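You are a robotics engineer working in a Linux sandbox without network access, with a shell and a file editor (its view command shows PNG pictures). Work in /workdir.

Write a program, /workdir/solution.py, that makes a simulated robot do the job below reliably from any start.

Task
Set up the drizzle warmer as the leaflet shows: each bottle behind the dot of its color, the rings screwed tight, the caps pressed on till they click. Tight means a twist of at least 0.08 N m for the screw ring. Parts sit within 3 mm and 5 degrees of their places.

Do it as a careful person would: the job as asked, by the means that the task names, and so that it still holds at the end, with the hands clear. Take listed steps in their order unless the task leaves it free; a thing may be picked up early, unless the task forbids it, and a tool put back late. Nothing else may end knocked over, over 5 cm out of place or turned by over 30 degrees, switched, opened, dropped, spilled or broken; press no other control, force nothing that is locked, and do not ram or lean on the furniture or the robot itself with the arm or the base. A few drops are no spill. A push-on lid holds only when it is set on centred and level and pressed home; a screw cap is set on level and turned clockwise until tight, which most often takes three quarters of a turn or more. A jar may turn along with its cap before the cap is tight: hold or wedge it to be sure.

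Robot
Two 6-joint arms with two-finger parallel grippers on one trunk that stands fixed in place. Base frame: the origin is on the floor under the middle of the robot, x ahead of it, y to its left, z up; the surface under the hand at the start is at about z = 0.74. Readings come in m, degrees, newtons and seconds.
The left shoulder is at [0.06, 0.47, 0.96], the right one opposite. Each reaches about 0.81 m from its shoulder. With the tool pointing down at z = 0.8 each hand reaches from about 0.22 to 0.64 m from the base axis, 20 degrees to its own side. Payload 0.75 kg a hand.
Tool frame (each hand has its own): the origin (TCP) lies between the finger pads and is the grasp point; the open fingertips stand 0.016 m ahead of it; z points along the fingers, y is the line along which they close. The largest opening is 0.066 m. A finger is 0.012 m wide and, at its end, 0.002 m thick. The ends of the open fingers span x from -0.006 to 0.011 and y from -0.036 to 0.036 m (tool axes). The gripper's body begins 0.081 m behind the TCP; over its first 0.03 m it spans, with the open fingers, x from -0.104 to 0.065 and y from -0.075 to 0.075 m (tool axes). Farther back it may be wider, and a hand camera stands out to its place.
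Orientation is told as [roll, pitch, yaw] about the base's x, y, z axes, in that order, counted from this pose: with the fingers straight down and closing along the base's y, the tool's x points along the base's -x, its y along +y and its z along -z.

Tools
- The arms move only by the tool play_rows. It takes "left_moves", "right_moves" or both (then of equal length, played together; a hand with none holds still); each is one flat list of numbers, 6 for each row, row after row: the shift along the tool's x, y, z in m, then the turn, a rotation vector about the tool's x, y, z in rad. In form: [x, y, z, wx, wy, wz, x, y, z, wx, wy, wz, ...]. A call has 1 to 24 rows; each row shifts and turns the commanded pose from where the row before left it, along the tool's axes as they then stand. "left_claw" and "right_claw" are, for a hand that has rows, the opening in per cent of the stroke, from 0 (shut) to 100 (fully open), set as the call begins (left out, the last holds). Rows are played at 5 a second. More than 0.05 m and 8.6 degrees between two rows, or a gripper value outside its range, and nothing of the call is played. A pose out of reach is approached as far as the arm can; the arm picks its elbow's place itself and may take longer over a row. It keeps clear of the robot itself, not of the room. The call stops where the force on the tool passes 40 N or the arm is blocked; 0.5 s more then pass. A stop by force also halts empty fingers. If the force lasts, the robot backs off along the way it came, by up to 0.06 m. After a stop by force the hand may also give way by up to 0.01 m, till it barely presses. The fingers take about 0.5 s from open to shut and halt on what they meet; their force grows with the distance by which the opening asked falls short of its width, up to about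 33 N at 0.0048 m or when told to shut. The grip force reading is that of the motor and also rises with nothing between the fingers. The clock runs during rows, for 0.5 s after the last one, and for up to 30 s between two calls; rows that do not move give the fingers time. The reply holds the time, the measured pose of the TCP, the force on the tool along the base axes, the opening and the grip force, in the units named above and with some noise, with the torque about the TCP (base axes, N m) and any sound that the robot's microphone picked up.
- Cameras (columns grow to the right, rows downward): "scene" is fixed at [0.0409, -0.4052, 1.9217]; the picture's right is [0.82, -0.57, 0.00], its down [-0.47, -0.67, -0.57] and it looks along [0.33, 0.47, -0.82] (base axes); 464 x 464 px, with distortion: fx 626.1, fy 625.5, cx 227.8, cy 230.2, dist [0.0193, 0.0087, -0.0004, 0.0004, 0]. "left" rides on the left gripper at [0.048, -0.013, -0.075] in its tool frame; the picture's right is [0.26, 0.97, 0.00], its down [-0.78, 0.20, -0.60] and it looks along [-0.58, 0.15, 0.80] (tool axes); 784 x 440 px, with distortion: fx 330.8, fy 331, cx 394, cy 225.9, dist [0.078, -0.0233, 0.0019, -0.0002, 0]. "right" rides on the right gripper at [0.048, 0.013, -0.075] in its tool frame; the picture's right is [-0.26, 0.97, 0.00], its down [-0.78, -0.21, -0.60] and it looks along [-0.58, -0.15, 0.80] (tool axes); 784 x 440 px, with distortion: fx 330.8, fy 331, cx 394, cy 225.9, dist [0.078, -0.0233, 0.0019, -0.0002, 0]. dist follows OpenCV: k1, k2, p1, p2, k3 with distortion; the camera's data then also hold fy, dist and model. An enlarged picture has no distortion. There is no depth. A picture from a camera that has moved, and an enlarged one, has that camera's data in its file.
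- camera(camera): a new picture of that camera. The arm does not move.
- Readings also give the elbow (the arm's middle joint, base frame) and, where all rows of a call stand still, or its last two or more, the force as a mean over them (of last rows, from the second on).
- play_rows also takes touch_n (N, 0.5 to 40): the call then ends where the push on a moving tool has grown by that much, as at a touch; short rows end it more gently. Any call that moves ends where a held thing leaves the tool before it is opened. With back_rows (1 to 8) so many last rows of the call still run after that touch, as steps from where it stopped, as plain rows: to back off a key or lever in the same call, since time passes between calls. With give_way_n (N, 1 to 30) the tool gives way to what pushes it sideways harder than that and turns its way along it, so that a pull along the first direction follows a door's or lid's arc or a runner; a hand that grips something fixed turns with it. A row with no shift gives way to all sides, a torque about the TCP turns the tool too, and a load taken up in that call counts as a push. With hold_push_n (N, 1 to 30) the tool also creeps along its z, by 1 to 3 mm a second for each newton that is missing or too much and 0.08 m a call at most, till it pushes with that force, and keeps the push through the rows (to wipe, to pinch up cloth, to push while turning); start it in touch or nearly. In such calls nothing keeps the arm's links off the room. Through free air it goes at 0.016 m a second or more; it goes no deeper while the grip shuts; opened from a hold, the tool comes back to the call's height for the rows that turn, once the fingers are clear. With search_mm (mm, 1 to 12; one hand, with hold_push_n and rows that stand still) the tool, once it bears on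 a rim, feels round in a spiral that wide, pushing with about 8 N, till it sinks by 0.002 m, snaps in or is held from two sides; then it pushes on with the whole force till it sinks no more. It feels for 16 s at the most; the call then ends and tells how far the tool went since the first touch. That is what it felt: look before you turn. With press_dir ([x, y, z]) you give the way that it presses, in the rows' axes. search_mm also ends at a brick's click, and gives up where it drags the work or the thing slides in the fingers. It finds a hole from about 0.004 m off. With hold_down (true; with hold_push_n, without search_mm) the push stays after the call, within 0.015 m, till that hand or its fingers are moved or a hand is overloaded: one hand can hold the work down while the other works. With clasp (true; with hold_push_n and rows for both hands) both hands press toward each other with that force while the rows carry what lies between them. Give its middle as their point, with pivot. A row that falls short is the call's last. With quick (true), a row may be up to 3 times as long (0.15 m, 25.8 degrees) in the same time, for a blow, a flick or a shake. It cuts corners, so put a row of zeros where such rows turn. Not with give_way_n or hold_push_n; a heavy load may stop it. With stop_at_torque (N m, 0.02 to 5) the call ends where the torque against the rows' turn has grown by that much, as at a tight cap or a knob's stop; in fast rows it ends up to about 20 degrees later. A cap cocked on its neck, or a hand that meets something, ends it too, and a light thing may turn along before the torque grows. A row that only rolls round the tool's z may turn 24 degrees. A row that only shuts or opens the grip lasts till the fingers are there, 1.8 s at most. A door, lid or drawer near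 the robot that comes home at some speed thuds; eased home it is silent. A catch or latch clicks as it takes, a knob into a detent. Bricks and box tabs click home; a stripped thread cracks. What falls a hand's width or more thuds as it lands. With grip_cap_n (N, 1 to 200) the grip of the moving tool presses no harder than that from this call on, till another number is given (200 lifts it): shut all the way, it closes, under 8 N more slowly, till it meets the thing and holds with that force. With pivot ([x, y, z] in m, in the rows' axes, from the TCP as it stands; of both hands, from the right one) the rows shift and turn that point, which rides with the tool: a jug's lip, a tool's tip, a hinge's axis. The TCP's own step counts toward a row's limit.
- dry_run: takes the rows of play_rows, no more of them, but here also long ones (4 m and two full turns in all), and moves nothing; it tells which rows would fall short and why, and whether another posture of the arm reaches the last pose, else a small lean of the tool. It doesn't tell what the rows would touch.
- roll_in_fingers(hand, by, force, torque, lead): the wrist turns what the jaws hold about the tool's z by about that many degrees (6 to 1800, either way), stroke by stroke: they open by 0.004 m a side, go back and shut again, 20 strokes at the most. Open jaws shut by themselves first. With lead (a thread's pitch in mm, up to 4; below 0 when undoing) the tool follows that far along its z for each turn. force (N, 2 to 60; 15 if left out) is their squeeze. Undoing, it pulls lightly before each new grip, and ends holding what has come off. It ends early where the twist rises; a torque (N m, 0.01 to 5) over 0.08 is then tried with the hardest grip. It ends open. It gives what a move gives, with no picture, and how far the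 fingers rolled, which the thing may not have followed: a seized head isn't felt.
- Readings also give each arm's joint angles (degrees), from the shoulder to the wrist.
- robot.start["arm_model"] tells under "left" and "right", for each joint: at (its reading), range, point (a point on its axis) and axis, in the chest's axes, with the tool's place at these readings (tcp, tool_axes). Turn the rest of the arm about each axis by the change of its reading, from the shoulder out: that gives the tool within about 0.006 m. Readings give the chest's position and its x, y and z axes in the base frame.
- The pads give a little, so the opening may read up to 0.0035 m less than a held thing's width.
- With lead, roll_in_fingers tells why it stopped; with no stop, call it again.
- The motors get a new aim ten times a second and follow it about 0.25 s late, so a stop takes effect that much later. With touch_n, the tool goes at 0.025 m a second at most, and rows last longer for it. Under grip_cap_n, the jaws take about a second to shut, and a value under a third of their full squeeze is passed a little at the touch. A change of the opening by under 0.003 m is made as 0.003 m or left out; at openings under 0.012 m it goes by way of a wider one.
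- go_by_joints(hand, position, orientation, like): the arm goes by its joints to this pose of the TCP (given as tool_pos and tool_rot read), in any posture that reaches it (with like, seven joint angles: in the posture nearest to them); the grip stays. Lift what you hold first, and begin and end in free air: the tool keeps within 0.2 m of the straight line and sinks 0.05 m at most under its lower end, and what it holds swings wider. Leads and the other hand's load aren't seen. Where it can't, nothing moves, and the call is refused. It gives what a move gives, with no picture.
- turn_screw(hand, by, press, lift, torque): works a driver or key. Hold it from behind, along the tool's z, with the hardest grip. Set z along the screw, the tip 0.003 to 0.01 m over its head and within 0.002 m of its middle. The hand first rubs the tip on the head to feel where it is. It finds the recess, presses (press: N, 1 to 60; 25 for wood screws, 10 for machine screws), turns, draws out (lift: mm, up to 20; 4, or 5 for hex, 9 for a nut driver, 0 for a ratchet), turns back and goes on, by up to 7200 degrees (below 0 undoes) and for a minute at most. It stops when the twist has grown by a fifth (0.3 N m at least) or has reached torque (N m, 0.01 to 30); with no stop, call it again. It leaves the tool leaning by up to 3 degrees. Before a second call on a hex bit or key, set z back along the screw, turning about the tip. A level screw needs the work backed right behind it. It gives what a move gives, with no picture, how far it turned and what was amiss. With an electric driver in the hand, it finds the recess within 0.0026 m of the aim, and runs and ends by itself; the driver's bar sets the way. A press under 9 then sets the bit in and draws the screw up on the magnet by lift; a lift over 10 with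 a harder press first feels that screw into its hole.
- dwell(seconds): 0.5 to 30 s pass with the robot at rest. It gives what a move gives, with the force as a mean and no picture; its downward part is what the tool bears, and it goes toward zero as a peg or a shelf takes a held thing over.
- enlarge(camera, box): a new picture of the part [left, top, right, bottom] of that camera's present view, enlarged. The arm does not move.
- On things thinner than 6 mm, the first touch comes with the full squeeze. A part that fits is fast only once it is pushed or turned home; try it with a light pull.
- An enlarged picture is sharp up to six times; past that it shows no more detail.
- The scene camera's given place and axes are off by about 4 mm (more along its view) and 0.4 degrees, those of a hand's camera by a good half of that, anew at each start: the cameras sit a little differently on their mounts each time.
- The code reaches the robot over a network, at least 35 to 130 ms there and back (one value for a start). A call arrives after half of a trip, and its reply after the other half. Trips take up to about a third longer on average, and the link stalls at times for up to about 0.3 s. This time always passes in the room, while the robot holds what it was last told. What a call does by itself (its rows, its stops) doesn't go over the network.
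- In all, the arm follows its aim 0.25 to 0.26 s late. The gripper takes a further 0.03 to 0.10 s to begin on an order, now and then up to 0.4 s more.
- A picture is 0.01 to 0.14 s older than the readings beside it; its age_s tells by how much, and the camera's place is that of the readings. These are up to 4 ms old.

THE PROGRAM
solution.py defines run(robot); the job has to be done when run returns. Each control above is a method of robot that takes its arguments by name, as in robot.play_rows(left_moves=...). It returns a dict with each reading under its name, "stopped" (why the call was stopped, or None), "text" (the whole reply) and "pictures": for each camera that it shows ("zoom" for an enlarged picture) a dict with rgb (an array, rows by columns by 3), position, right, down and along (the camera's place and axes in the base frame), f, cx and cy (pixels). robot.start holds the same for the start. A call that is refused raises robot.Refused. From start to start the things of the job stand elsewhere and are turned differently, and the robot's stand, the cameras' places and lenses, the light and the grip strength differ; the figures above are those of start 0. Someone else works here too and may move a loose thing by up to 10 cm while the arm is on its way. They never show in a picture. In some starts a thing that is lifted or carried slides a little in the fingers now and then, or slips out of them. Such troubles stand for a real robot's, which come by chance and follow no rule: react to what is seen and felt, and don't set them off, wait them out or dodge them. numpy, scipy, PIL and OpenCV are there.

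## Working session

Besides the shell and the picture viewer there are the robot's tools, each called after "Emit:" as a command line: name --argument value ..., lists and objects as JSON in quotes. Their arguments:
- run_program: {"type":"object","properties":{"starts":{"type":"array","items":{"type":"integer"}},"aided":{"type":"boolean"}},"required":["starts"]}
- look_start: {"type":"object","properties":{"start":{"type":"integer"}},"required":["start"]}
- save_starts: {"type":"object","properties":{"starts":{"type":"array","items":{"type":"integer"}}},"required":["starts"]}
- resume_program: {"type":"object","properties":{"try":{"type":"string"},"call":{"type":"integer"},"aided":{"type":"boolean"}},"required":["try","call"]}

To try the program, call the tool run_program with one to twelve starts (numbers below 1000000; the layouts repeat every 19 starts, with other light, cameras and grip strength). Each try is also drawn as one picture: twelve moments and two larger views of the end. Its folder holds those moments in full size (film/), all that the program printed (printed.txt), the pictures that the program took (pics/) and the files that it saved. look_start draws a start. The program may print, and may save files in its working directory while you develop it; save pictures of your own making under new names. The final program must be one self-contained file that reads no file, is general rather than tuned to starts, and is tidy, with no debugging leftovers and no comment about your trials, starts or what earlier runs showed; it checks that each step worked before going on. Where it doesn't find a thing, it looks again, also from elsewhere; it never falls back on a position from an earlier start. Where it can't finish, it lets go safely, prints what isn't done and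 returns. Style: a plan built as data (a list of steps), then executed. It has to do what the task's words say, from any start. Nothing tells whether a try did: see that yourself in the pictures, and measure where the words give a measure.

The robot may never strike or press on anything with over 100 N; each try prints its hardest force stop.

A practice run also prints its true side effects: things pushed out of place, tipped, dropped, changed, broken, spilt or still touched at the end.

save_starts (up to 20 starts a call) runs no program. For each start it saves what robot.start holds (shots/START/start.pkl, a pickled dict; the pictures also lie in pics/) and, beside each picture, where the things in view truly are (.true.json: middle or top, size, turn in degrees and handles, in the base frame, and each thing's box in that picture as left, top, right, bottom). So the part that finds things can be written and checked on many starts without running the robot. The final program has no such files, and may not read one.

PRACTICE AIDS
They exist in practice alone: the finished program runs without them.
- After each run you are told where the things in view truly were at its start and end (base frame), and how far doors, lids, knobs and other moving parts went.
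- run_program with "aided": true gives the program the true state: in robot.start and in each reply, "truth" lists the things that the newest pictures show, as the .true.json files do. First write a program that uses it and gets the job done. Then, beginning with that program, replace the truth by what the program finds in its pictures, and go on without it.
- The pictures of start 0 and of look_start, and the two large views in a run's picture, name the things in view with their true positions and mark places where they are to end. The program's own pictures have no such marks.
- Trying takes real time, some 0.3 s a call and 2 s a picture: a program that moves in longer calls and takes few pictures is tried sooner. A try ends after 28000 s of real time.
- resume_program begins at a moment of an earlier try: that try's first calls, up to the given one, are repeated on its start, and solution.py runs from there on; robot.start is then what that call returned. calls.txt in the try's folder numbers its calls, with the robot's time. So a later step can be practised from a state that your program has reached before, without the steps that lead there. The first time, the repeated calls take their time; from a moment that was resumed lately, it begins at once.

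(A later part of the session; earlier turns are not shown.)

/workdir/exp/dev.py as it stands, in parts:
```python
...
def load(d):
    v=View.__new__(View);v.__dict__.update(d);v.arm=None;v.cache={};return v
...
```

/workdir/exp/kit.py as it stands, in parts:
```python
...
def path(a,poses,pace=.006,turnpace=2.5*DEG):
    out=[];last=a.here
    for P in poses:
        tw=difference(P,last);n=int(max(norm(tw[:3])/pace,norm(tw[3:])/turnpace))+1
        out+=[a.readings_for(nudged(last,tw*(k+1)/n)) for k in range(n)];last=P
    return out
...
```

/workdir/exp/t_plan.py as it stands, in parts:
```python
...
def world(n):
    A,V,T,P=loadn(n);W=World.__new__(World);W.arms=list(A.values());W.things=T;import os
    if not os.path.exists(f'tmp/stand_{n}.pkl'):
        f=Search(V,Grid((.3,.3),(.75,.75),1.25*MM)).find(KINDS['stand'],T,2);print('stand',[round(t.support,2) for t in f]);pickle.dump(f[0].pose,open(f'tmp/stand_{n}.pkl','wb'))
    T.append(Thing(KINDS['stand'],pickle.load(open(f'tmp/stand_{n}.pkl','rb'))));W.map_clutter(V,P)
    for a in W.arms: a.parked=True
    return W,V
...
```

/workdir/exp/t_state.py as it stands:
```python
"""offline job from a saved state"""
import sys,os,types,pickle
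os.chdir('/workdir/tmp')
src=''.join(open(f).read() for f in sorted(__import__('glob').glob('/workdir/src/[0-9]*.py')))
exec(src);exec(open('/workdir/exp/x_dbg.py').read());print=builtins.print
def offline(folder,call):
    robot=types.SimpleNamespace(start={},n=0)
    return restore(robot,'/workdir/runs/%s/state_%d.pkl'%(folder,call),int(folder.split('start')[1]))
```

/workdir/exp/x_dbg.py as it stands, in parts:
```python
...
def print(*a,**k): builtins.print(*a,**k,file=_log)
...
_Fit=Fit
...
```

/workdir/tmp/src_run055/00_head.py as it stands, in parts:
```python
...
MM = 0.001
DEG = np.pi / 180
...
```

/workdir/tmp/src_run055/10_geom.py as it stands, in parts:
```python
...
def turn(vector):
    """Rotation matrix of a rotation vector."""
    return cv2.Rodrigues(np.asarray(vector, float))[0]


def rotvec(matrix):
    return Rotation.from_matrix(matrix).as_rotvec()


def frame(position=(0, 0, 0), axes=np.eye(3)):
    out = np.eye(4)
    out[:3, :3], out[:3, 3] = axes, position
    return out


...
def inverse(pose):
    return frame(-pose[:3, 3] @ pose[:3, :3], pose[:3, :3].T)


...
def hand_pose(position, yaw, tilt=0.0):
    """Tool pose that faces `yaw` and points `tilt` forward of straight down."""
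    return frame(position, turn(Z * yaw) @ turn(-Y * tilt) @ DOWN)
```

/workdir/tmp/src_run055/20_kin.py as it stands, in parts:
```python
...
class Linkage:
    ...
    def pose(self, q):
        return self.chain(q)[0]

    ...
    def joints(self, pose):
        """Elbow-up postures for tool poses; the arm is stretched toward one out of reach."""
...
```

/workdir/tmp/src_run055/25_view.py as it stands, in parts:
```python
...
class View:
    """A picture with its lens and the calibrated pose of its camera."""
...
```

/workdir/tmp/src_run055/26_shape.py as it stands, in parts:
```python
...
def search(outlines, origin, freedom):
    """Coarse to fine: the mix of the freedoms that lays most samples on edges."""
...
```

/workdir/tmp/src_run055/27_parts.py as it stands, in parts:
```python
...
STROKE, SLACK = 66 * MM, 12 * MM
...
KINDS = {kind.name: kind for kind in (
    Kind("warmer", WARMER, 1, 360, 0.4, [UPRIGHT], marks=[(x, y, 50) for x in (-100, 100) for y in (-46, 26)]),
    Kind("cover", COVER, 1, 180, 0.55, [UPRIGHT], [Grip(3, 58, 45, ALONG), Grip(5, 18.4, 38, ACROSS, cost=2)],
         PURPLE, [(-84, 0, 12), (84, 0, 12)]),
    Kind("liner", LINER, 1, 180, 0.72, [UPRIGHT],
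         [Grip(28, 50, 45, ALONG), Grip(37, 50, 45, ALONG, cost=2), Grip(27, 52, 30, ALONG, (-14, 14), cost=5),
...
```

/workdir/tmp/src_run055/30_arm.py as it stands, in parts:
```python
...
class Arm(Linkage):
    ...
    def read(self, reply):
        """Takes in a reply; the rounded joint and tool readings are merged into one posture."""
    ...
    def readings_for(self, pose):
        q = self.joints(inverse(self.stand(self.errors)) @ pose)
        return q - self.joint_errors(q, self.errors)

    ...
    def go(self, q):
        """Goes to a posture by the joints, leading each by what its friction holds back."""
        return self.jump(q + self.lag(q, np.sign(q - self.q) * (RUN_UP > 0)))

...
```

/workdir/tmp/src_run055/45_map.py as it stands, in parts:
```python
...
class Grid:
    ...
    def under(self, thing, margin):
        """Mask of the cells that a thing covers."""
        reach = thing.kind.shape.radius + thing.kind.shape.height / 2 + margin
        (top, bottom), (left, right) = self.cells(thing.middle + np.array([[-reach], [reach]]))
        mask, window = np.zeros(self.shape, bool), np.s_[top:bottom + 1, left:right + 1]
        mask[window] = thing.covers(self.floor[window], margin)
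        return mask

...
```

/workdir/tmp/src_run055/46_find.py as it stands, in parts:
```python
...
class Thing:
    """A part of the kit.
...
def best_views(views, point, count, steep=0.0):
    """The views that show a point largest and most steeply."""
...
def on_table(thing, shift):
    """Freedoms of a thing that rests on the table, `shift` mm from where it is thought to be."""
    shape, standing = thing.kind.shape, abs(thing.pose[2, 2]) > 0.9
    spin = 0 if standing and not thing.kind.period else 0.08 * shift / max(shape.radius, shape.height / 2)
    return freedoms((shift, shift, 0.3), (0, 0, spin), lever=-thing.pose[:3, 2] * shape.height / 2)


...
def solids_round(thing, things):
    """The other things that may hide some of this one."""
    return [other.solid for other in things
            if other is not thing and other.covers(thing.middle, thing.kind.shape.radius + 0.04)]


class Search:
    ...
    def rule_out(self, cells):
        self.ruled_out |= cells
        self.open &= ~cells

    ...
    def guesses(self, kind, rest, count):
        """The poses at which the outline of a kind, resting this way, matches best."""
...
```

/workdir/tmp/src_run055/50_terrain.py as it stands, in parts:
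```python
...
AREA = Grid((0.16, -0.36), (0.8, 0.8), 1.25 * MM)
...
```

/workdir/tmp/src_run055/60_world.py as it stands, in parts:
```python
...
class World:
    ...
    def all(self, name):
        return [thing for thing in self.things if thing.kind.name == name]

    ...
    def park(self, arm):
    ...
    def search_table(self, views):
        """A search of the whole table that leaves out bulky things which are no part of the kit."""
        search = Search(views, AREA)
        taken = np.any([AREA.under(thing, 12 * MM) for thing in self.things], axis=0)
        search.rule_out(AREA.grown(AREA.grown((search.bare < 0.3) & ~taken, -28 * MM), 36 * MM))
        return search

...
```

```bash
cd /workdir && cat src/26_shape.py
```

```text
# ---------------------------------------------------------------------------------------------
# Shapes, and fitting their outlines to pictures
# ---------------------------------------------------------------------------------------------

# How the colour changes across an edge, going outward; ANY takes every change.
ANY, LIGHT_IN, DARK_IN, PURPLE_IN, RED_IN = range(5)
CUES = unit(np.array([[0, 0, 0], [-1, -1, -1], [1, 1, 1], [-1, 2, -1], [-2, 1, 1.0]])).astype(np.float32)
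BINS = 16
AROUND = (np.arange(97) + 0.5) * 2 * np.pi / 96
MARCH = np.cumsum(0.6 * MM * 1.13 ** np.arange(28))


class Loft:
    """A stack of circles (z, radius) or rounded boxes (z, half x, half y, radius), given in mm.

    `rims` and `limbs` name the levels and the side bands whose edges show, each with its cue.
    """

    def __init__(self, levels, at=(0, 0), hollow=False, rims=None, limbs=None):
        rows = [row if len(row) == 4 else (row[0], row[1], row[1], row[1]) for row in levels]
        self.levels, self.at = np.array(rows, float) * MM, np.array([*at, 0.0]) * MM
        self.hollow, self.rims, self.limbs = hollow, rims or {}, limbs or {}

    def rim(self, level, angles):
        """Points of a level whose outward directions have these angles."""
        z, half_x, half_y, radius = self.levels[level]
        out = np.c_[np.cos(angles), np.sin(angles), np.zeros(len(angles))]
        return self.at + np.sign(out) * [half_x - radius, half_y - radius, 0] + out * radius + Z * z, out

    def surface(self, spacing):
        """Points all over the side walls."""
        z = self.levels[:, 0]
        heights = np.unique(np.r_[z, np.arange(z[0], z[-1], 2 * spacing)])
        rims = np.array([self.evenly(level, spacing, self.levels[:, 1:3].max(0).sum() * 4)[0] for level in range(len(z))])
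        return np.array([[np.interp(heights, z, column) for column in line.T] for line in rims.transpose(1, 0, 2)]
                        ).transpose(0, 2, 1).reshape(-1, 3)

    def evenly(self, level, spacing, length=None):
        """Evenly spaced points round a level, and their outward directions."""
        points, out = self.rim(level, AROUND)
        way = np.r_[0, np.cumsum(np.linalg.norm(np.diff(points, axis=0), axis=1))]
        stops = np.linspace(0, way[-1], max(12, int((length or way[-1]) / spacing)), endpoint=False)
        points, out = (np.stack([np.interp(stops, way, c) for c in a.T], 1) for a in (points, out))
        return points, unit(out)

    def contains(self, points, slack):
        """Whether points lie more than `slack` inside the side walls."""
        local, z = points - self.at, self.levels[:, 0]
        half_x, half_y, radius = (np.interp(local[..., 2], z, self.levels[:, k]) for k in (1, 2, 3))
        dx, dy = abs(local[..., 0]) - half_x + radius, abs(local[..., 1]) - half_y + radius
        gap = np.hypot(np.maximum(dx, 0), np.maximum(dy, 0)) + np.minimum(np.maximum(dx, dy), 0) - radius
        return (gap < -slack) & (local[..., 2] > z[0] + slack) & (local[..., 2] < z[-1] - slack)

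    def edges(self, eye, spacing):
        """Samples of the edges seen from `eye`, as (points, tangents, outward directions, cue)."""
        for level, cue in self.rims.items():
            points, out = self.evenly(level, spacing)
            yield points, np.cross(Z, out), out, cue
        for band, cue in self.limbs.items():
            (low, out), (high, _) = self.rim(band, AROUND), self.rim(band + 1, AROUND)
            facing = (np.cross(np.cross(Z, out), high - low) * (eye - low)).sum(1)
            for k in np.nonzero(facing[:-1] * facing[1:] < 0)[0]:
                share = facing[k] / (facing[k] - facing[k + 1])
                angle = AROUND[k:k + 1] + share * (AROUND[1] - AROUND[0])
                (start, normal), (end, _) = self.rim(band, angle), self.rim(band + 1, angle)
                yield (*line_samples(start[0], end[0], normal[0], spacing), cue)


def line_samples(start, end, outward, spacing):
    count = max(2, int(norm(end - start) / spacing))
    points = start + (np.arange(count)[:, None] + 0.5) / count * (end - start)
    return points, np.tile(unit(end - start), (count, 1)), np.tile(outward, (count, 1))


class Shape:
    """A solid made of lofts, less the hollow ones."""

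    def __init__(self, *lofts):
        self.lofts = lofts
        solid = [loft for loft in lofts if not loft.hollow]
        self.height = max(loft.levels[:, 0].max() for loft in solid)
        self.half = np.max([loft.levels[:, 1:3].max(0) + abs(loft.at[:2]) for loft in solid], axis=0)
        self.radius = max(norm(self.half - solid[0].levels[0, 3]) + solid[0].levels[0, 3], self.half.max())
        self.long = self.radius > 0.1
        self.surface = np.vstack([loft.surface(2.5 * MM) for loft in solid])

    def contains(self, points, slack=0.15 * MM):
        inside = np.any([loft.contains(points, slack) for loft in self.lofts if not loft.hollow], axis=0)
        for loft in self.lofts:
            if loft.hollow:
                inside &= ~loft.contains(points, -slack)
        return inside

    def hides(self, points, eye, slack=0.15 * MM):
        """Whether the solid stands between points and the eye (both in its own frame)."""
        ways = unit(eye - points)
        reach = norm([self.radius, self.height / 2])
        first = np.maximum(((Z * self.height / 2 - points) * ways).sum(1) - reach, 0)
        steps = np.r_[MARCH, np.linspace(0, 2 * reach, 30)[1:]]
        return self.contains(points[:, None] + ways[:, None] * (first[:, None] + steps)[..., None], slack).any(1)

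    def edges(self, eye, spacing):
        return [edge for loft in self.lofts for edge in loft.edges(eye, spacing)]


class Outline:
    """The samples of a posed shape's edges that one view shows."""

    def __init__(self, shape, pose, view, others=(), pixels=6.0):
        eye = apply(inverse(pose), view.eye)
        edges = shape.edges(eye, max(pixels / view.scale(pose[:3, 3]), shape.radius / 45))
        points, tangents, outward = (np.vstack([edge[k] for edge in edges]) for k in range(3))
        cues = np.concatenate([np.full(len(edge[0]), edge[3]) for edge in edges])
        facing = ~shape.hides(points, eye)
        points = apply(pose, points)
        spots = view.project(points)
        along = unit(view.project(points + 1e-4 * tangents @ pose[:3, :3].T) - spots)
        normals = np.c_[-along[:, 1], along[:, 0]]
        out = ((view.project(points + 1e-4 * outward @ pose[:3, :3].T) - spots) * normals).sum(1)
        shown = facing & view.shows(points, 4)
        if shape is not FINGERTIPS:
            shown &= ~view.behind_fingers(points)
        for other, place in others:
            if shown.any():
                shown[shown] = ~other.hides(apply(inverse(place), points[shown]),
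                                            apply(inverse(place), view.eye), -0.7 * MM)
        self.view, self.share = view, shown.sum() / max(facing.sum(), 1)
        self.points, self.spots, self.cues = points[shown], spots[shown], cues[shown]
        self.normals = (normals * np.where(out < 0, -1, 1)[:, None])[shown]
        self.crosswise = shape.long & (abs(outward[shown, 0]) > 0.9)

    def slopes(self, origin, freedom):
        """Pixel motion of every sample for each column of `freedom` (twists about `origin`)."""
        moves = freedom[:3].T[:, None] + np.cross(freedom[3:].T[:, None], self.points - origin)
        return (self.view.project(self.points + 0.01 * moves) - self.spots).transpose(1, 2, 0) / 0.01

    def nearest_edges(self, reach=4):
        """Distance along each normal to the best edge near the sample, and that edge's clearness."""
        steps = np.arange(-reach - 3, reach + 3.1, 0.5)
        along = self.normals[:, ::-1] * [-1, 1]
        grid = (self.spots[:, None] + steps[:, None] * self.normals[:, None]).astype(np.float32)
        colours = self.view.rgb.astype(np.float32)
        lines = np.mean([cv2.remap(colours, grid + (k * along[:, None]).astype(np.float32), None,
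                                   cv2.INTER_LINEAR, borderMode=cv2.BORDER_REPLICATE)
                         for k in (-2, -1, 0, 1, 2)], axis=0)
        change = 2 * ndimage.gaussian_filter1d(lines, 1.6, axis=1, order=1) / (lines.mean(1, keepdims=True) + 20)
        strength = np.where((self.cues == ANY)[:, None], np.linalg.norm(change, axis=2),
                            np.einsum("nkc,nc->nk", change, CUES[self.cues]))
        before, here, after = strength[:, :-2], strength[:, 1:-1], strength[:, 2:]
        peaks = np.where((here >= before) & (here > after), clearness(here, self.view), 0)
        best = (peaks * np.exp(-0.5 * (steps[1:-1] / (0.6 * reach)) ** 2)).argmax(1)
        a, b, c, clear = (values[np.arange(len(best)), best] for values in (before, here, after, peaks))
        return steps[1:-1][best] + 0.25 * np.clip((c - a) / np.maximum(2 * b - a - c, 1e-6), -1, 1), clear


def clearness(strength, view):
    """Maps an edge's contrast per pixel to 0..1."""
    power = np.maximum(strength, 0) ** 2
    return power / (power + view.faint ** 2)


@functools.lru_cache(12)
def edge_directions(view, cue, shrink):
    """For every direction, how clearly an edge of this cue lies at each pixel."""
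    small = cv2.resize(view.rgb, None, fx=1 / shrink, fy=1 / shrink, interpolation=cv2.INTER_AREA)
    smooth = np.log(cv2.GaussianBlur(small.astype(np.float32), (0, 0), 0.9) + 20)
    dx, dy = (cv2.Sobel(smooth, cv2.CV_32F, i, 1 - i, scale=0.125) for i in (1, 0))
    if cue == ANY:
        xx, xy, yy = (dx * dx).sum(2), (dx * dy).sum(2), (dy * dy).sum(2)
        size, angle = np.sqrt(xx + yy), 0.5 * np.arctan2(2 * xy, xx - yy)
    else:
        size, angle = cv2.cartToPolar(dx @ CUES[cue], dy @ CUES[cue])
    clear = 255 * clearness(size, view) * (0.4 + 0.6 * size / (cv2.dilate(size, np.ones((3, 3))) + 1e-6))
    agree = (np.cos(angle - k * np.float32(2 * np.pi / BINS)) for k in range(BINS))
    return np.array([(clear * np.square(np.square(a * a * (a > 0) if cue else a * a))).astype(np.uint8) for a in agree])


def edge_maps(view, cue, shrink, slack):
    """Like edge_directions, for edges within `slack` of each pixel."""
    maps, box = edge_directions(view, cue, shrink), (2 * slack + 1,) * 2
    return np.array([cv2.blur(cv2.dilate(m, np.ones(box)), box) for m in maps]) if slack else maps


def search(outlines, origin, freedom):
    """Coarse to fine: the mix of the freedoms that lays most samples on edges."""
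    random = np.random.default_rng(0)
    outlines = [o for o in outlines if len(o.points)]
    slopes = [o.slopes(origin, freedom) for o in outlines]
    sway = np.sqrt(np.vstack([(s ** 2).sum(1) for s in slopes]).mean(0))
    trials = 1.3 * random.normal(size=(3000, len(sway)))
    blur = max(norm(sway) / 7, 1.0)
    for _ in range(5):
        score, count = -0.006 * (trials ** 2).sum(1), sum(min(len(o.points), 160) for o in outlines)
        for outline, slope in zip(outlines, slopes):
            some = np.linspace(0, len(slope) - 1, min(len(slope), 160)).astype(int)
            shrink = 2 if outline.view.focal[0] > 600 or blur > 3 else 1
            bins = np.round(np.arctan2(*outline.normals[some].T[::-1]) * BINS / (2 * np.pi)).astype(int) % BINS
            spots = (outline.spots[some, :, None] + slope[some] @ trials.T + 0.5) / shrink
            for cue in set(outline.cues[some]):
                maps = edge_maps(outline.view, cue, shrink, int(blur / shrink))
                own = outline.cues[some] == cue
                u, v = (np.clip(spots[own, k], 0, maps.shape[2 - k] - 1).astype(int) for k in (0, 1))
                score += maps[bins[own, None], v, u].sum(0) / (255.0 * count)
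        best = trials[np.argsort(-score)[:60]]
        jitter = np.minimum(0.8 * blur / np.maximum(sway, 1e-6), 0.4)
        trials = np.vstack([best, np.repeat(best, 24, 0) + jitter * random.normal(size=(1440, len(sway)))])
        blur = max(blur * 0.55, 0.7)
    return best[0]


class Fit:
    """A shape fitted to views, starting from `pose` and free along the 1-sigma twists in `freedom`.

    `support` is the share of the shown outline that lies on edges; a long shape's ends have to agree too.
    `share` tells how much of the outline shows.
    """

    def __init__(self, shape, pose, views, freedom, others=(), coarse=True):
        self.pose, self.support, self.share = pose, 0.0, 0.0
        origin, state = pose[:3, 3], np.zeros(freedom.shape[1])
        for reach in ([None] if coarse else []) + [4, 3, 2, 2]:
            self.outlines = [o for o in (Outline(shape, self.pose, v, others) for v in views) if len(o.points)]
            if sum(len(o.points) for o in self.outlines) < 12:
                self.support = 0.0
                return
            if reach is None:
                state = search(self.outlines, origin, freedom)
            else:
                state = self.refined(state, freedom, reach)
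            self.pose = nudged(pose, freedom @ state)
        self.share = max(o.share for o in self.outlines)

    def refined(self, state, freedom, reach):
        slope = np.vstack([np.einsum("nak,na->nk", o.slopes(self.pose[:3, 3], freedom), o.normals)
                           for o in self.outlines])
        gap, clear = np.hstack([o.nearest_edges(reach) for o in self.outlines])
        near = np.concatenate([np.full(len(o.points), np.hypot(0.7, 0.1 * MM * o.view.scale(self.pose[:3, 3])))
                               for o in self.outlines])
        change = np.zeros(len(state))
        for _ in range(4):
            agree = clear / (1 + ((gap - slope @ change) / near) ** 2) ** 2
            weight = agree / near ** 2 * min(1, 60 / len(gap))
            normal = slope.T @ (slope * weight[:, None]) + np.eye(len(state))
            change = np.linalg.solve(normal, slope.T @ (weight * gap) - state)
        match = clear / (1 + ((gap - slope @ change) / (1.5 * near)) ** 4)
        crosswise = match[np.concatenate([o.crosswise for o in self.outlines])]
        self.support = float(min(match.mean(), 2 * crosswise.mean() if len(crosswise) > 5 else 1))
        self.covariance = freedom @ np.linalg.inv(normal) @ freedom.T
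        return state + change


def freedoms(shift=(0, 0, 0), spin=(0, 0, 0), axes=np.eye(3), lever=(0, 0, 0)):
    """Twists along and about `axes` (mm, degrees); `lever` leads from the turns' centre to the origin."""
    shifts = [np.r_[axis * size * MM, 0, 0, 0] for axis, size in zip(axes.T, shift) if size]
    spins = [np.r_[np.cross(axis, lever), axis] * size * DEG for axis, size in zip(axes.T, spin) if size]
    return np.array(shifts + spins).T
```

```bash
cd /workdir
cat > exp/t_sv.py <<'E'
"""survey views of a run, rebuilt from its pictures"""
exec(open('/workdir/exp/t_state.py').read())
import glob,json
def pic_view(job,f):
    d=json.load(open(f[:-4]+'.json'));d['rgb']=cv2.imread(f)[...,::-1]
    cam=frame(d['position'],np.array([d[k] for k in('right','down','along')]).T)
    side=os.path.basename(f)[4:-4].split('_')[-1]
    best=None
    for arm in job.world.arms:
        if side not in('zoom',arm.side): continue
        tool=frame(cam[:3,3],turn(rotvec(cam[:3,:3])))@inverse(arm.mount)
        arm.q=arm.joints(tool);arm.opening=STROKE
        return View(d,arm)
def survey_views(folder,job,first=1,count=22):
    fs=[f for f in sorted(glob.glob('/workdir/runs/%s/pics/*.png'%folder),key=lambda f:int(os.path.basename(f).split('_')[0])) if int(os.path.basename(f).split('_')[0])>=first and 'zoom' not in f]
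    return [pic_view(job,f) for f in fs[:count]]
def first_state(folder):
    return sorted(int(f.split('_')[-1][:-4]) for f in glob.glob('/workdir/runs/%s/state_*.pkl'%folder))[1]
def true_things(start):
    T=[]
    for f in glob.glob('/workdir/shots/%d/pics/*.true.json'%(start%19)):
        d=json.load(open(f));T+=d if isinstance(d,list) else d.get('things',[])
    return T
E
cat > exp/t_n32.py <<'E'
exec(open('/workdir/exp/t_sv.py').read())
folder='055_start32';job=offline(folder,first_state(folder));w=job.world
views=survey_views(folder,job)
known=[t for t in w.things if t.kind.name!='nozzle']
for t in w.all('warmer')+w.all('ring'): print(t.kind.name,_Fit(t.kind.shape,t.pose,best_views(views,t.middle,5),on_table(t,1.5)).support)
w.things=known
s=w.search_table(views)
for t in known: s.rule_out(AREA.under(t,4*MM))
k=KINDS['nozzle']
for p in s.guesses(k,k.rests[0],30):
    t=Thing(k,p);f=_Fit(k.shape,p,best_views(views,t.middle,5),on_table(t,1.5),solids_round(t,known),False)
    print(p[:2,3]/MM,'%.2f'%f.support)
im=np.dstack([s.bare,s.open,s.ruled_out])*255
cv2.imwrite('/workdir/tmp/m1.png',im.astype(np.uint8)[::-1,::-1].transpose(1,0,2)[:,:,:].copy())
print(true_things(32)[:2])
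E
python exp/t_n32.py
```

```text
warmer 0.8030368604392093
ring 0.7429849968971906
ring 0.7116758922147579
ring 0.7467822267652353
ring 0.6152293371392058
[ 417.5 -298.7] 0.31
[ 401.2 -313.7] 0.39
[ 380.0 -208.8] 0.37
[ 476.3 -201.2] 0.40
[ 396.2 -306.2] 0.36
[393.8 -42.5] 0.70
[ 730.0  471.3] 0.25
[ 373.8 -215.0] 0.71
[ 482.5  321.3] 0.25
[ 370.0 -306.2] 0.25
[ 470.0 -207.5] 0.67
[400.0 -36.3] 0.38
[ 692.5  147.5] 0.71
[ 635.0  481.3] 0.24
[ 507.5  318.7] 0.25
[ 663.8  380.0] 0.20
[ 508.8  341.3] 0.21
[ 482.5 -195.0] 0.35
[ 498.8  320.0] 0.26
[ 627.5  503.8] 0.20
[ 626.2  480.0] 0.26
[ 423.7 -265.0] 0.14
[ 727.5  458.8] 0.26
[ 700.0  156.2] 0.32
[ 377.5 -282.5] 0.24
[ 415.0 -262.5] 0.16
[ 562.5  378.8] 0.25
[ 523.8  425.0] 0.19
[ 610.0  535.0] 0.23
[ 680.0 -171.2] 0.18
[{'name': 'drizzle warmer', 'centre': [0.569, 0.2, 0.765], 'size': [0.304, 0.115, 0.05], 'yaw': -92.0, 'tilt': 0, 'foot_top_z': [0.74, 0.79], 'box': [220, 229, 312, 290]}, {'name': 'warmer liner', 'centre': [0.465, 0.18, 0.763], 'size': [0.23, 0.05, 0.046], 'yaw': -90.0, 'tilt': 0, 'foot_top_z': [0.74, 0.786], 'box': [197, 241, 252, 293]}]
```

```bash
cd /workdir && cat > exp/st_top.py <<'E'
import re,glob,sys,numpy as np
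for f in sorted(glob.glob('/workdir/runs/055_*/log.txt')):
    L=open(f).read().split('\n');cur=None;out=[]
    for l in L:
        if l.startswith('=='):
            if cur: out.append(cur)
            cur=[l.split()[2][:3]+l.split(' call')[0][-1]] if l.split()[2] in sys.argv[1:] else None
        elif cur is not None:
            v=lambda s:[float(x) for x in re.findall(r'-?\d+\.\d',s)]
            if l.startswith('  take') and 'seat' in l: cur.append('p'+re.search(r'pitch (-?\d+)',l).group(1))
            if 'sight_top' in l: cur.append('s(%+.1f %+.1f)'%tuple(v(l.split(' d ')[1])[:2]))
            if 'set_on' in l: cur.append('=>%.1f'%v(l)[2])
    if cur: out.append(cur)
    print(f.split('/')[3])
    for o in out: print('   ',' '.join(o)[:170])
E
python exp/st_top.py nozzle
```

```text
055_start20
    noz1 p7 s(-1.2 +1.8) =>-6.9
    noz2 p7 s(+0.2 +0.1) =>-6.5
    noz3 p7 s(+0.9 +0.2) =>-6.8
    noz4 p15 s(+0.5 -0.2) =>-0.8 s(-0.1 -0.2) =>-6.2
055_start21
    noz1 p15 s(-0.1 +0.7) =>-5.8
    noz2 p22 s(-0.1 +0.4) =>-6.8
    noz3 p22 s(+1.6 +0.2) =>-6.0
    noz4 p30 s(+0.1 +1.5) =>-6.7
055_start22
    noz1 p0 s(-0.2 +1.9) =>-6.5
    noz2 p0 s(-0.2 +2.2) =>-6.0
    noz3 p7 s(+0.7 +3.0) =>-0.0 s(-1.6 -2.2) =>-6.9
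    noz4 p15 s(+0.3 -0.6) =>-6.8
055_start23
    noz1 p0 s(-0.9 +0.8) =>-6.9
    noz2 p0 s(+0.1 +0.4) =>-6.4
    noz3 p15 s(+0.3 +0.9) =>-6.6
    noz4 p7 s(-0.1 +2.0) =>-6.4
055_start25
    noz1 p0 s(-0.4 +1.2) =>-5.1
    noz2 p7 s(+0.4 +0.9) =>-6.1
    noz3 p7 s(+1.1 +3.1) =>-0.2 s(-0.9 -2.3) =>-6.5
    noz4 p7 s(-0.2 +1.8) =>-6.7
055_start28
    noz1 p7 s(+0.6 +0.4) =>-6.1
    noz2 p0 s(+0.3 +1.7) =>-6.2
    noz3 p0 s(+0.8 +3.3) =>0.6 s(-1.3 -1.8) =>-6.3
    noz4 p7 s(+0.9 -0.0) =>-6.4
055_start29
    noz1 p7 s(-0.6 -0.6) =>-6.6
    noz2 p15 s(-0.2 -0.4) =>-7.1
    noz3 p0 s(-0.4 +0.2) =>-6.8
    noz4 p7 s(+1.0 -0.5) =>-7.1
055_start31
    noz1 p0 s(-0.2 +0.5) =>-6.4
    noz2 p0 s(-0.2 +2.1) =>-6.9
    noz3 p7 s(-0.2 +1.8) =>-6.3
    noz4 p15 s(+0.1 +0.4) =>-6.3
055_start32
    noz1 p15 s(-0.5 +1.3) =>-5.9
    noz2 p7 s(+1.0 +2.1) =>-5.8
    noz3 p15 s(+1.4 +2.3) =>0.3 s(-1.5 -1.8) =>-6.1
    noz4
    noz4
    noz4
    noz4
    noz4
    noz4
055_start34
    noz1 p15 s(+1.3 +2.0) =>-6.8
    noz2 p22 s(-0.5 +2.4) =>0.7 s(-1.2 -1.9) =>-6.9
    noz3 p30 s(-0.6 +4.4) =>-0.1 s(-0.9 -3.4) =>-6.5
    noz4 p38 s(+1.8 +2.6) =>0.6 s(-1.1 -1.5) =>-5.4 s(-0.1 -0.3) =>-0.4 s(+0.4 -0.1) =>-4.3 s(+0.1 -0.1)
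    noz4
    noz4
    noz4
    noz4
    noz4
055_start35
    noz1 p0 s(-2.6 +1.6) =>-6.6
    noz2 p15 s(-1.4 +1.0) =>-7.1
    noz3 p22 s(-1.4 +0.2) =>-6.8
    noz4 p0 s(+0.5 -0.6) =>-7.2
055_start36
```

```bash
cd /workdir && cat > exp/st_top2.py <<'E'
import re,glob,sys,json,numpy as np
for f in sorted(glob.glob('/workdir/runs/055_*/log.txt')):
    d=f[:-8];calls=[l.split() for l in open(d+'/calls.txt') if l[0].isdigit()];kind={int(c[0]):c[3] for c in calls};tm={int(c[0]):float(c[1]) for c in calls}
    L=open(f).read().split('\n');call=None
    for l in L:
        if l.startswith('  take nozzle') and 'seat' in l: call=int(l.split()[-1])
        if 'sight_top' in l and call:
            z=[n for n in range(call,call+60) if kind.get(n) in('enlarge','camera')][1]
            pj=glob.glob(d+'/pics/%03d_*.json'%z);age=json.load(open(pj[0])).get('age_s') if pj else None
            v=[float(x) for x in re.findall(r'-?\d+\.\d',l.split(' d ')[1])]
            print(d[-7:],z,'tang %+.1f'%(v[0]*.51+v[1]*.86),age,[(kind[n][:2],round(tm[n]-tm[n-1],1)) for n in range(z-3,z+1)]);call=None
E
python exp/st_top2.py
```

```text
start20 475 tang +0.9 0.044 [('pl', 1.2), ('pl', 2.0), ('go', 1.3), ('en', 0.1)]
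start20 504 tang +0.2 None [('pl', 1.3), ('go', 1.8), ('pl', 2.2), ('en', 0.0)]
start20 594 tang +0.6 None [('pl', 1.2), ('pl', 1.6), ('go', 1.6), ('en', 0.1)]
start20 658 tang +0.1 None [('pl', 1.2), ('pl', 1.4), ('go', 1.4), ('en', 0.0)]
start21 492 tang +0.6 None [('pl', 1.1), ('pl', 2.0), ('go', 1.6), ('en', 0.0)]
start21 524 tang +0.3 None [('pl', 1.5), ('go', 2.0), ('pl', 2.2), ('en', 0.0)]
start21 617 tang +1.0 None [('pl', 1.1), ('pl', 1.4), ('go', 1.6), ('en', 0.0)]
start21 691 tang +1.3 None [('pl', 1.5), ('pl', 1.2), ('go', 1.7), ('en', 0.0)]
start22 315 tang +1.5 None [('pl', 1.1), ('pl', 1.9), ('go', 1.4), ('en', 0.1)]
start22 390 tang +1.8 None [('pl', 1.3), ('pl', 1.9), ('go', 1.4), ('en', 0.0)]
start22 466 tang +2.9 None [('pl', 1.2), ('pl', 1.6), ('go', 1.4), ('en', 0.3)]
start22 560 tang -0.4 None [('pl', 1.2), ('pl', 1.6), ('go', 1.4), ('en', 0.1)]
start23 349 tang +0.2 None [('pl', 1.2), ('pl', 1.6), ('go', 1.6), ('en', 0.0)]
start23 381 tang +0.4 None [('pl', 1.2), ('go', 2.0), ('pl', 2.1), ('en', 0.1)]
start23 428 tang +0.9 None [('pl', 1.2), ('go', 2.2), ('pl', 2.2), ('en', 0.0)]
start23 515 tang +1.7 None [('pl', 1.1), ('pl', 1.2), ('go', 1.7), ('en', 0.0)]
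start25 385 tang +0.8 0.057 [('pl', 1.2), ('pl', 1.9), ('go', 1.5), ('en', 0.1)]
start25 414 tang +1.0 None [('pl', 1.3), ('go', 2.0), ('pl', 2.2), ('en', 0.1)]
start25 498 tang +3.2 None [('pl', 1.2), ('pl', 1.9), ('go', 1.4), ('en', 0.1)]
start25 585 tang +1.4 None [('pl', 1.6), ('pl', 1.2), ('go', 1.7), ('en', 0.1)]
start28 629 tang +0.7 None [('pl', 1.2), ('pl', 2.4), ('go', 1.7), ('en', 0.1)]
start28 698 tang +1.6 None [('pl', 1.3), ('pl', 1.8), ('go', 1.4), ('en', 0.1)]
start28 771 tang +3.2 None [('pl', 1.2), ('pl', 1.8), ('go', 1.3), ('en', 0.1)]
start28 862 tang +0.5 None [('pl', 1.2), ('pl', 1.5), ('go', 1.7), ('en', 0.1)]
start29 290 tang -0.8 None [('pl', 1.1), ('pl', 2.1), ('go', 1.5), ('en', 0.1)]
start29 322 tang -0.4 None [('pl', 1.2), ('go', 2.1), ('pl', 2.2), ('en', 0.0)]
start29 403 tang -0.0 None [('pl', 1.2), ('pl', 1.8), ('go', 1.4), ('en', 0.1)]
start29 470 tang +0.1 None [('pl', 1.2), ('pl', 1.4), ('go', 1.6), ('en', 0.1)]
start31 331 tang +0.3 None [('pl', 1.2), ('pl', 1.6), ('go', 1.7), ('en', 0.0)]
start31 406 tang +1.7 None [('pl', 1.2), ('pl', 1.8), ('go', 1.4), ('en', 0.1)]
start31 488 tang +1.4 None [('pl', 1.2), ('pl', 1.7), ('go', 1.4), ('en', 0.1)]
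start31 552 tang +0.4 None [('pl', 1.2), ('pl', 1.2), ('go', 1.6), ('en', 0.1)]
start32 324 tang +0.9 None [('pl', 1.2), ('pl', 1.9), ('go', 1.6), ('en', 0.0)]
start32 396 tang +2.3 None [('pl', 1.2), ('pl', 1.7), ('go', 1.5), ('en', 0.1)]
start32 474 tang +2.7 None [('pl', 1.2), ('pl', 1.7), ('go', 1.4), ('en', 0.1)]
start34 400 tang +2.4 None [('pl', 1.3), ('pl', 1.4), ('go', 1.7), ('en', 0.1)]
start34 478 tang +1.8 None [('pl', 1.6), ('pl', 1.3), ('go', 1.6), ('en', 0.1)]
start34 573 tang +3.5 None [('pl', 1.7), ('pl', 1.3), ('go', 1.5), ('en', 0.1)]
start34 679 tang +3.2 None [('pl', 1.2), ('pl', 1.3), ('go', 1.5), ('ca', 0.1)]
start35 553 tang +0.1 None [('pl', 1.1), ('pl', 2.3), ('go', 1.6), ('en', 0.0)]
start35 585 tang +0.1 None [('pl', 1.2), ('go', 2.1), ('pl', 2.2), ('en', 0.1)]
start35 629 tang -0.5 None [('pl', 1.2), ('go', 2.1), ('pl', 2.2), ('en', 0.1)]
start35 716 tang -0.3 None [('pl', 1.2), ('pl', 1.2), ('go', 1.2), ('en', 0.1)]
```

```bash
cd /workdir && cat build.sh; cat > exp/x_stale.py <<'E'

import time
def run(robot):
    np.set_printoptions(precision=2,suppress=True,linewidth=200)
    w=World(robot);w.park(w.arms[1]);arm=w.arms[0]
    def shot():
        r=robot.enlarge(camera='left',box=[300,60,496,170]);p=r['pictures']['zoom']
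        return cv2.cvtColor(p['rgb'],cv2.COLOR_RGB2GRAY).astype(np.float32),np.array(r['left_tool_pos']),r['clock'],p.get('age_s'),p['f']
    win=cv2.createHanningWindow((784,440),cv2.CV_32F)
    B=hand_pose(np.array([.55,.15,.93]),-.5,.3)
    for k in range(8):
        A=hand_pose(np.array([.36,-.02,.93]) if k%4<2 else np.array([.55,.4,.93]),-.9 if k%4<2 else 0,.2)
        arm.go(arm.readings_for(A));arm.go(arm.readings_for(B));p0=np.array(arm.reply['left_tool_pos']);t0=arm.reply['clock']
        S=[]
        for wait in (0.25*(k%2),0,0.3,1.0):
            time.sleep(wait);S.append(shot())
        if k==0: ref=S[-1]
        print(k)
        for s in S: print('   t %.2f age %s read'%(s[2]-t0,s[3]),(s[1]-p0)/MM,'px vs last',np.array(cv2.phaseCorrelate(S[-1][0].copy(),s[0].copy(),win)[0]))
        print('   vs ref',(S[-1][1]-ref[1])/MM,np.array(cv2.phaseCorrelate(ref[0].copy(),S[-1][0].copy(),win)[0]),S[0][4])
E
./build.sh exp/x_stale.py
```

```text
#!/bin/bash
# build.sh [extra files appended]
cd /workdir; cat src/[0-9]*.py "$@" > solution.py; python -m py_compile solution.py
```

Emit:
run_program --starts '[34]' --aided true

```text
start 34: the program crashed; ended at 5 s after 4 calls; force stops 0; side effects: none; picture: runs/056_start34/film.png
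truly, at the start (base frame, m): drizzle warmer middle [0.62, 0.199, 0.765], turned -80.0 degrees; warmer liner middle [0.477, 0.127, 0.763], turned -80.0 degrees; warmer cover middle [0.386, 0.117, 0.746], turned -90.0 degrees; pink candy bottle middle [0.494, 0.369, 0.795], turned -79.0 degrees; piping nozzle middle [0.572, -0.194, 0.756], turned 138.0 degrees; white candy bottle middle [0.342, 0.339, 0.795], turned -23.0 degrees; piping nozzle middle [0.586, -0.04, 0.756], turned -52.0 degrees; chocolate bottle middle [0.494, 0.519, 0.795], turned -119.0 degrees; piping nozzle middle [0.394, -0.032, 0.756], turned 96.0 degrees; blue candy bottle middle [0.36, 0.478, 0.795], turned -52.0 degrees; piping nozzle middle [0.363, -0.21, 0.756], turned 8.0 degrees; candy thermometer middle [0.688, 0.469, 0.749], turned 65.0 degrees; screw ring middle [0.371, -0.1, 0.747], turned -68.0 degrees; tip cap middle [0.456, -0.112, 0.749], turned -89.0 degrees; screw ring middle [0.455, -0.059, 0.747], turned -97.0 degrees; tip cap middle [0.498, -0.208, 0.749], turned -101.0 degrees
truly, at the end (base frame, m): drizzle warmer middle [0.62, 0.199, 0.765], turned -80.0 degrees; warmer liner middle [0.477, 0.127, 0.763], turned -80.0 degrees; warmer cover middle [0.386, 0.117, 0.746], turned -90.0 degrees; pink candy bottle middle [0.494, 0.369, 0.795], turned -79.0 degrees; piping nozzle middle [0.572, -0.194, 0.756], turned 138.0 degrees; white candy bottle middle [0.342, 0.339, 0.795], turned -23.0 degrees; piping nozzle middle [0.586, -0.04, 0.756], turned -52.0 degrees; chocolate bottle middle [0.494, 0.519, 0.795], turned -119.0 degrees; piping nozzle middle [0.394, -0.032, 0.756], turned 96.0 degrees; blue candy bottle middle [0.36, 0.478, 0.795], turned -52.0 degrees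; piping nozzle middle [0.363, -0.21, 0.756], turned 8.0 degrees; candy thermometer middle [0.688, 0.469, 0.749], turned 65.0 degrees; screw ring middle [0.371, -0.1, 0.747], turned -68.0 degrees; tip cap middle [0.456, -0.112, 0.749], turned -89.0 degrees; screw ring middle [0.455, -0.059, 0.747], turned -97.0 degrees; tip cap middle [0.498, -0.208, 0.749], turned -101.0 degrees
Traceback (most recent call last):
  File "solution.py", line 2790, in run
    time.sleep(wait);S.append(shot())
                              ~~~~^^
  File "solution.py", line 2782, in shot
    return cv2.cvtColor(p['rgb'],cv2.COLOR_RGB2GRAY).astype(np.float32),np.array(r['left_tool_pos']),r['clock'],p.get('age_s'),p['f']
                                                                                 ~^^^^^^^^^^^^^^^^^
KeyError: 'left_tool_pos'
```

```bash
cd /workdir && python - <<'E'
s=open('exp/x_stale.py').read()
s=s.replace("np.array(r['left_tool_pos']),r['clock'],p.get('age_s'),p['f']","np.array(p['position']),r.get('clock',0),p.get('age_s'),p['f'],np.array(p['along']),list(r),list(p)")
s=s.replace("p0=np.array(arm.reply['left_tool_pos']);","p0=(arm.pose(arm.q)@arm.mount)[:3,3];")
s=s.replace("if k==0: ref=S[-1]","if k==0: ref=S[-1];print(ref[6:])")
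s=s.replace("(s[1]-p0)/MM,","(s[1]-p0)/MM,(s[5]-S[-1][5])/DEG,")
open('exp/x_stale.py','w').write(s)
E
./build.sh exp/x_stale.py
```

```text
(no output)
```

Emit:
run_program --starts '[34]' --aided true

```text
start 34: the program crashed; ended at 7 s after 7 calls; force stops 0; side effects: none; picture: runs/057_start34/film.png
truly, at the start (base frame, m): drizzle warmer middle [0.62, 0.199, 0.765], turned -80.0 degrees; warmer liner middle [0.477, 0.127, 0.763], turned -80.0 degrees; warmer cover middle [0.386, 0.117, 0.746], turned -90.0 degrees; pink candy bottle middle [0.494, 0.369, 0.795], turned -79.0 degrees; piping nozzle middle [0.572, -0.194, 0.756], turned 138.0 degrees; white candy bottle middle [0.342, 0.339, 0.795], turned -23.0 degrees; piping nozzle middle [0.586, -0.04, 0.756], turned -52.0 degrees; chocolate bottle middle [0.494, 0.519, 0.795], turned -119.0 degrees; piping nozzle middle [0.394, -0.032, 0.756], turned 96.0 degrees; blue candy bottle middle [0.36, 0.478, 0.795], turned -52.0 degrees; piping nozzle middle [0.363, -0.21, 0.756], turned 8.0 degrees; candy thermometer middle [0.688, 0.469, 0.749], turned 65.0 degrees; screw ring middle [0.371, -0.1, 0.747], turned -68.0 degrees; tip cap middle [0.456, -0.112, 0.749], turned -89.0 degrees; screw ring middle [0.455, -0.059, 0.747], turned -97.0 degrees; tip cap middle [0.498, -0.208, 0.749], turned -101.0 degrees
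truly, at the end (base frame, m): drizzle warmer middle [0.62, 0.199, 0.765], turned -80.0 degrees; warmer liner middle [0.477, 0.127, 0.763], turned -80.0 degrees; warmer cover middle [0.386, 0.117, 0.746], turned -90.0 degrees; pink candy bottle middle [0.494, 0.369, 0.795], turned -79.0 degrees; piping nozzle middle [0.572, -0.194, 0.756], turned 138.0 degrees; white candy bottle middle [0.342, 0.339, 0.795], turned -23.0 degrees; piping nozzle middle [0.586, -0.04, 0.756], turned -52.0 degrees; chocolate bottle middle [0.494, 0.519, 0.795], turned -119.0 degrees; piping nozzle middle [0.394, -0.032, 0.756], turned 96.0 degrees; blue candy bottle middle [0.36, 0.478, 0.795], turned -52.0 degrees; piping nozzle middle [0.363, -0.21, 0.756], turned 8.0 degrees; candy thermometer middle [0.688, 0.469, 0.749], turned 65.0 degrees; screw ring middle [0.371, -0.1, 0.747], turned -68.0 degrees; tip cap middle [0.456, -0.112, 0.749], turned -89.0 degrees; screw ring middle [0.455, -0.059, 0.747], turned -97.0 degrees; tip cap middle [0.498, -0.208, 0.749], turned -101.0 degrees
(['stopped', 'text', '4.03 times; it has an f, cx and cy of its own', 'truth', 'pictures'], ['position', 'right', 'down', 'along', 'f', 'cx', 'cy', 'age_s', 'rgb'])
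0
Traceback (most recent call last):
  File "solution.py", line 2793, in run
    for s in S: print('   t %.2f age %s read'%(s[2]-t0,s[3]),(s[1]-p0)/MM,(s[5]-S[-1][5])/DEG,'px vs last',np.array(cv2.phaseCorrelate(S[-1][0].copy(),s[0].copy(),win)[0]))
                                                                                                                    ~~~~~~~~~~~~~~~~~~^^^^^^^^^^^^^^^^^^^^^^^^^^^^^^^^^
cv2.error: OpenCV(4.12.0) /io/opencv/modules/imgproc/src/phasecorr.cpp:534: error: (-215:Assertion failed) src1.size == window.size in function 'phaseCorrelate'
```

```bash
cd /workdir && sed -i 's/S\[-1\]\[0\].copy(),s\[0\].copy(),win/S[-1][0].copy(),s[0].copy(),cv2.createHanningWindow(s[0].shape[::-1],cv2.CV_32F)/; s/ref\[0\].copy(),S\[-1\]\[0\].copy(),win/ref[0].copy(),S[-1][0].copy(),cv2.createHanningWindow(s[0].shape[::-1],cv2.CV_32F)/' exp/x_stale.py; ./build.sh exp/x_stale.py
```

```text
(no output)
```

Emit:
run_program --starts '[34]' --aided true

```text
start 34: the program ran to its end; ended at 41 s after 49 calls; force stops 0; side effects: none; picture: runs/058_start34/film.png
truly, at the start (base frame, m): drizzle warmer middle [0.62, 0.199, 0.765], turned -80.0 degrees; warmer liner middle [0.477, 0.127, 0.763], turned -80.0 degrees; warmer cover middle [0.386, 0.117, 0.746], turned -90.0 degrees; pink candy bottle middle [0.494, 0.369, 0.795], turned -79.0 degrees; piping nozzle middle [0.572, -0.194, 0.756], turned 138.0 degrees; white candy bottle middle [0.342, 0.339, 0.795], turned -23.0 degrees; piping nozzle middle [0.586, -0.04, 0.756], turned -52.0 degrees; chocolate bottle middle [0.494, 0.519, 0.795], turned -119.0 degrees; piping nozzle middle [0.394, -0.032, 0.756], turned 96.0 degrees; blue candy bottle middle [0.36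, 0.478, 0.795], turned -52.0 degrees; piping nozzle middle [0.363, -0.21, 0.756], turned 8.0 degrees; candy thermometer middle [0.688, 0.469, 0.749], turned 65.0 degrees; screw ring middle [0.371, -0.1, 0.747], turned -68.0 degrees; tip cap middle [0.456, -0.112, 0.749], turned -89.0 degrees; screw ring middle [0.455, -0.059, 0.747], turned -97.0 degrees; tip cap middle [0.498, -0.208, 0.749], turned -101.0 degrees
truly, at the end (base frame, m): drizzle warmer middle [0.62, 0.199, 0.765], turned -80.0 degrees; warmer liner middle [0.477, 0.127, 0.763], turned -80.0 degrees; warmer cover middle [0.386, 0.117, 0.746], turned -90.0 degrees; pink candy bottle middle [0.494, 0.369, 0.795], turned -79.0 degrees; piping nozzle middle [0.572, -0.194, 0.756], turned 138.0 degrees; white candy bottle middle [0.342, 0.339, 0.795], turned -23.0 degrees; piping nozzle middle [0.586, -0.04, 0.756], turned -52.0 degrees; chocolate bottle middle [0.494, 0.519, 0.795], turned -119.0 degrees; piping nozzle middle [0.394, -0.032, 0.756], turned 96.0 degrees; blue candy bottle middle [0.36, 0.478, 0.795], turned -52.0 degrees; piping nozzle middle [0.363, -0.21, 0.756], turned 8.0 degrees; candy thermometer middle [0.688, 0.469, 0.749], turned 65.0 degrees; screw ring middle [0.371, -0.1, 0.747], turned -68.0 degrees; tip cap middle [0.456, -0.112, 0.749], turned -89.0 degrees; screw ring middle [0.455, -0.059, 0.747], turned -97.0 degrees; tip cap middle [0.498, -0.208, 0.749], turned -101.0 degrees
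ast [-0.41  0.72]
   t -9.40 age 0.019 read [-2.45 -3.25  0.68] [0. 0. 0.] px vs last [0. 0.]
   vs ref [0.3 0.6 0.5] [-4.5  -2.17] 1333.9
2
   t -14.40 age 0.04 read [0.44 0.76 0.49] [-0.03 -0.01 -0.02] px vs last [3.72 3.36]
   t -14.40 age 0.039 read [0.54 0.96 0.49] [-0.02  0.   -0.02] px vs last [0.06 1.4 ]
   t -14.40 age 0.029 read [0.64 0.96 0.49] [-0.01  0.   -0.01] px vs last [-0.06  0.98]
   t -14.40 age 0.028 read [0.74 0.96 0.49] [0. 0. 0.] px vs last [-0. -0.]
   vs ref [ 0.1 -1.4 -1.7] [ 5.77 17.72] 1333.9
3
   t -19.30 age 0.031 read [1.29 0.52 0.84] [-0.01  0.01 -0.02] px vs last [-0.12  1.67]
   t -19.30 age 0.028 read [1.29 0.62 0.84] [-0.01  0.01 -0.01] px vs last [-0.17  1.5 ]
   t -19.30 age 0.02 read [1.39 0.52 0.84] [-0.01  0.01 -0.01] px vs last [-0.16  1.07]
   t -19.30 age 0.036 read [1.49 0.52 0.94] [0. 0. 0.] px vs last [-0. -0.]
   vs ref [ 0.1 -1.7 -1.6] [ 7.07 12.38] 1333.9
4
   t -24.20 age 0.026 read [-2.23 -2.71  0.57] [-0.01  0.03 -0.02] px vs last [-2.8  -0.46]
   t -24.20 age 0.043 read [-2.33 -2.81  0.57] [-0.01  0.02 -0.02] px vs last [-0.7   0.55]
   t -24.20 age 0.036 read [-2.33 -2.81  0.67] [-0.01  0.01 -0.01] px vs last [-0.53  0.41]
   t -24.20 age 0.041 read [-2.43 -2.81  0.87] [0. 0. 0.] px vs last [-0. -0.]
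   vs ref [1.1 1.3 0.3] [-8.22 -0.75] 1333.9
5
   t -28.90 age 0.032 read [-1.92 -2.73  0.35] [-0.01  0.01 -0.01] px vs last [-0.65  0.33]
   t -28.90 age 0.025 read [-2.02 -2.73  0.45] [-0.01  0.01 -0.01] px vs last [-0.53  0.31]
   t -28.90 age 0.041 read [-2.02 -2.73  0.45] [-0.01  0.01 -0.01] px vs last [-0.45  0.25]
   t -28.90 age 0.033 read [-2.12 -2.73  0.55] [0. 0. 0.] px vs last [0. 0.]
   vs ref [0.9 0.9 0.2] [-10.99  -6.34] 1333.9
6
   t -33.80 age 0.024 read [0.43 0.82 0.74] [-0.02 -0.04 -0.02] px vs last [4.32 5.27]
   t -33.80 age 0.017 read [0.73 1.12 0.84] [-0.01 -0.01 -0.01] px vs last [0.04 1.92]
   t -33.80 age 0.016 read [0.73 1.12 1.04] [-0.01  0.   -0.01] px vs last [-0.11  1.27]
   t -33.80 age 0.022 read [0.93 1.12 1.04] [0. 0. 0.] px vs last [-0.  0.]
   vs ref [ 0.  -1.3 -2. ] [7.17 8.  ] 1333.9
7
   t -38.50 age 0.045 read [0.59 0.66 0.98] [-0.01 -0.01 -0.01] px vs last [0.01 1.77]
   t -38.50 age 0.038 read [0.59 0.66 0.98] [-0.01 -0.01 -0.01] px vs last [-0.1   1.65]
   t -38.50 age 0.028 read [0.69 0.66 1.08] [-0.01 -0.01 -0.01] px vs last [-0.09  1.21]
   t -38.50 age 0.02 read [0.79 0.66 1.08] [0. 0. 0.] px vs last [-0.  0.]
   vs ref [ 0.3 -2.  -1.5] [ 8.09 10.96] 1333.9
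```

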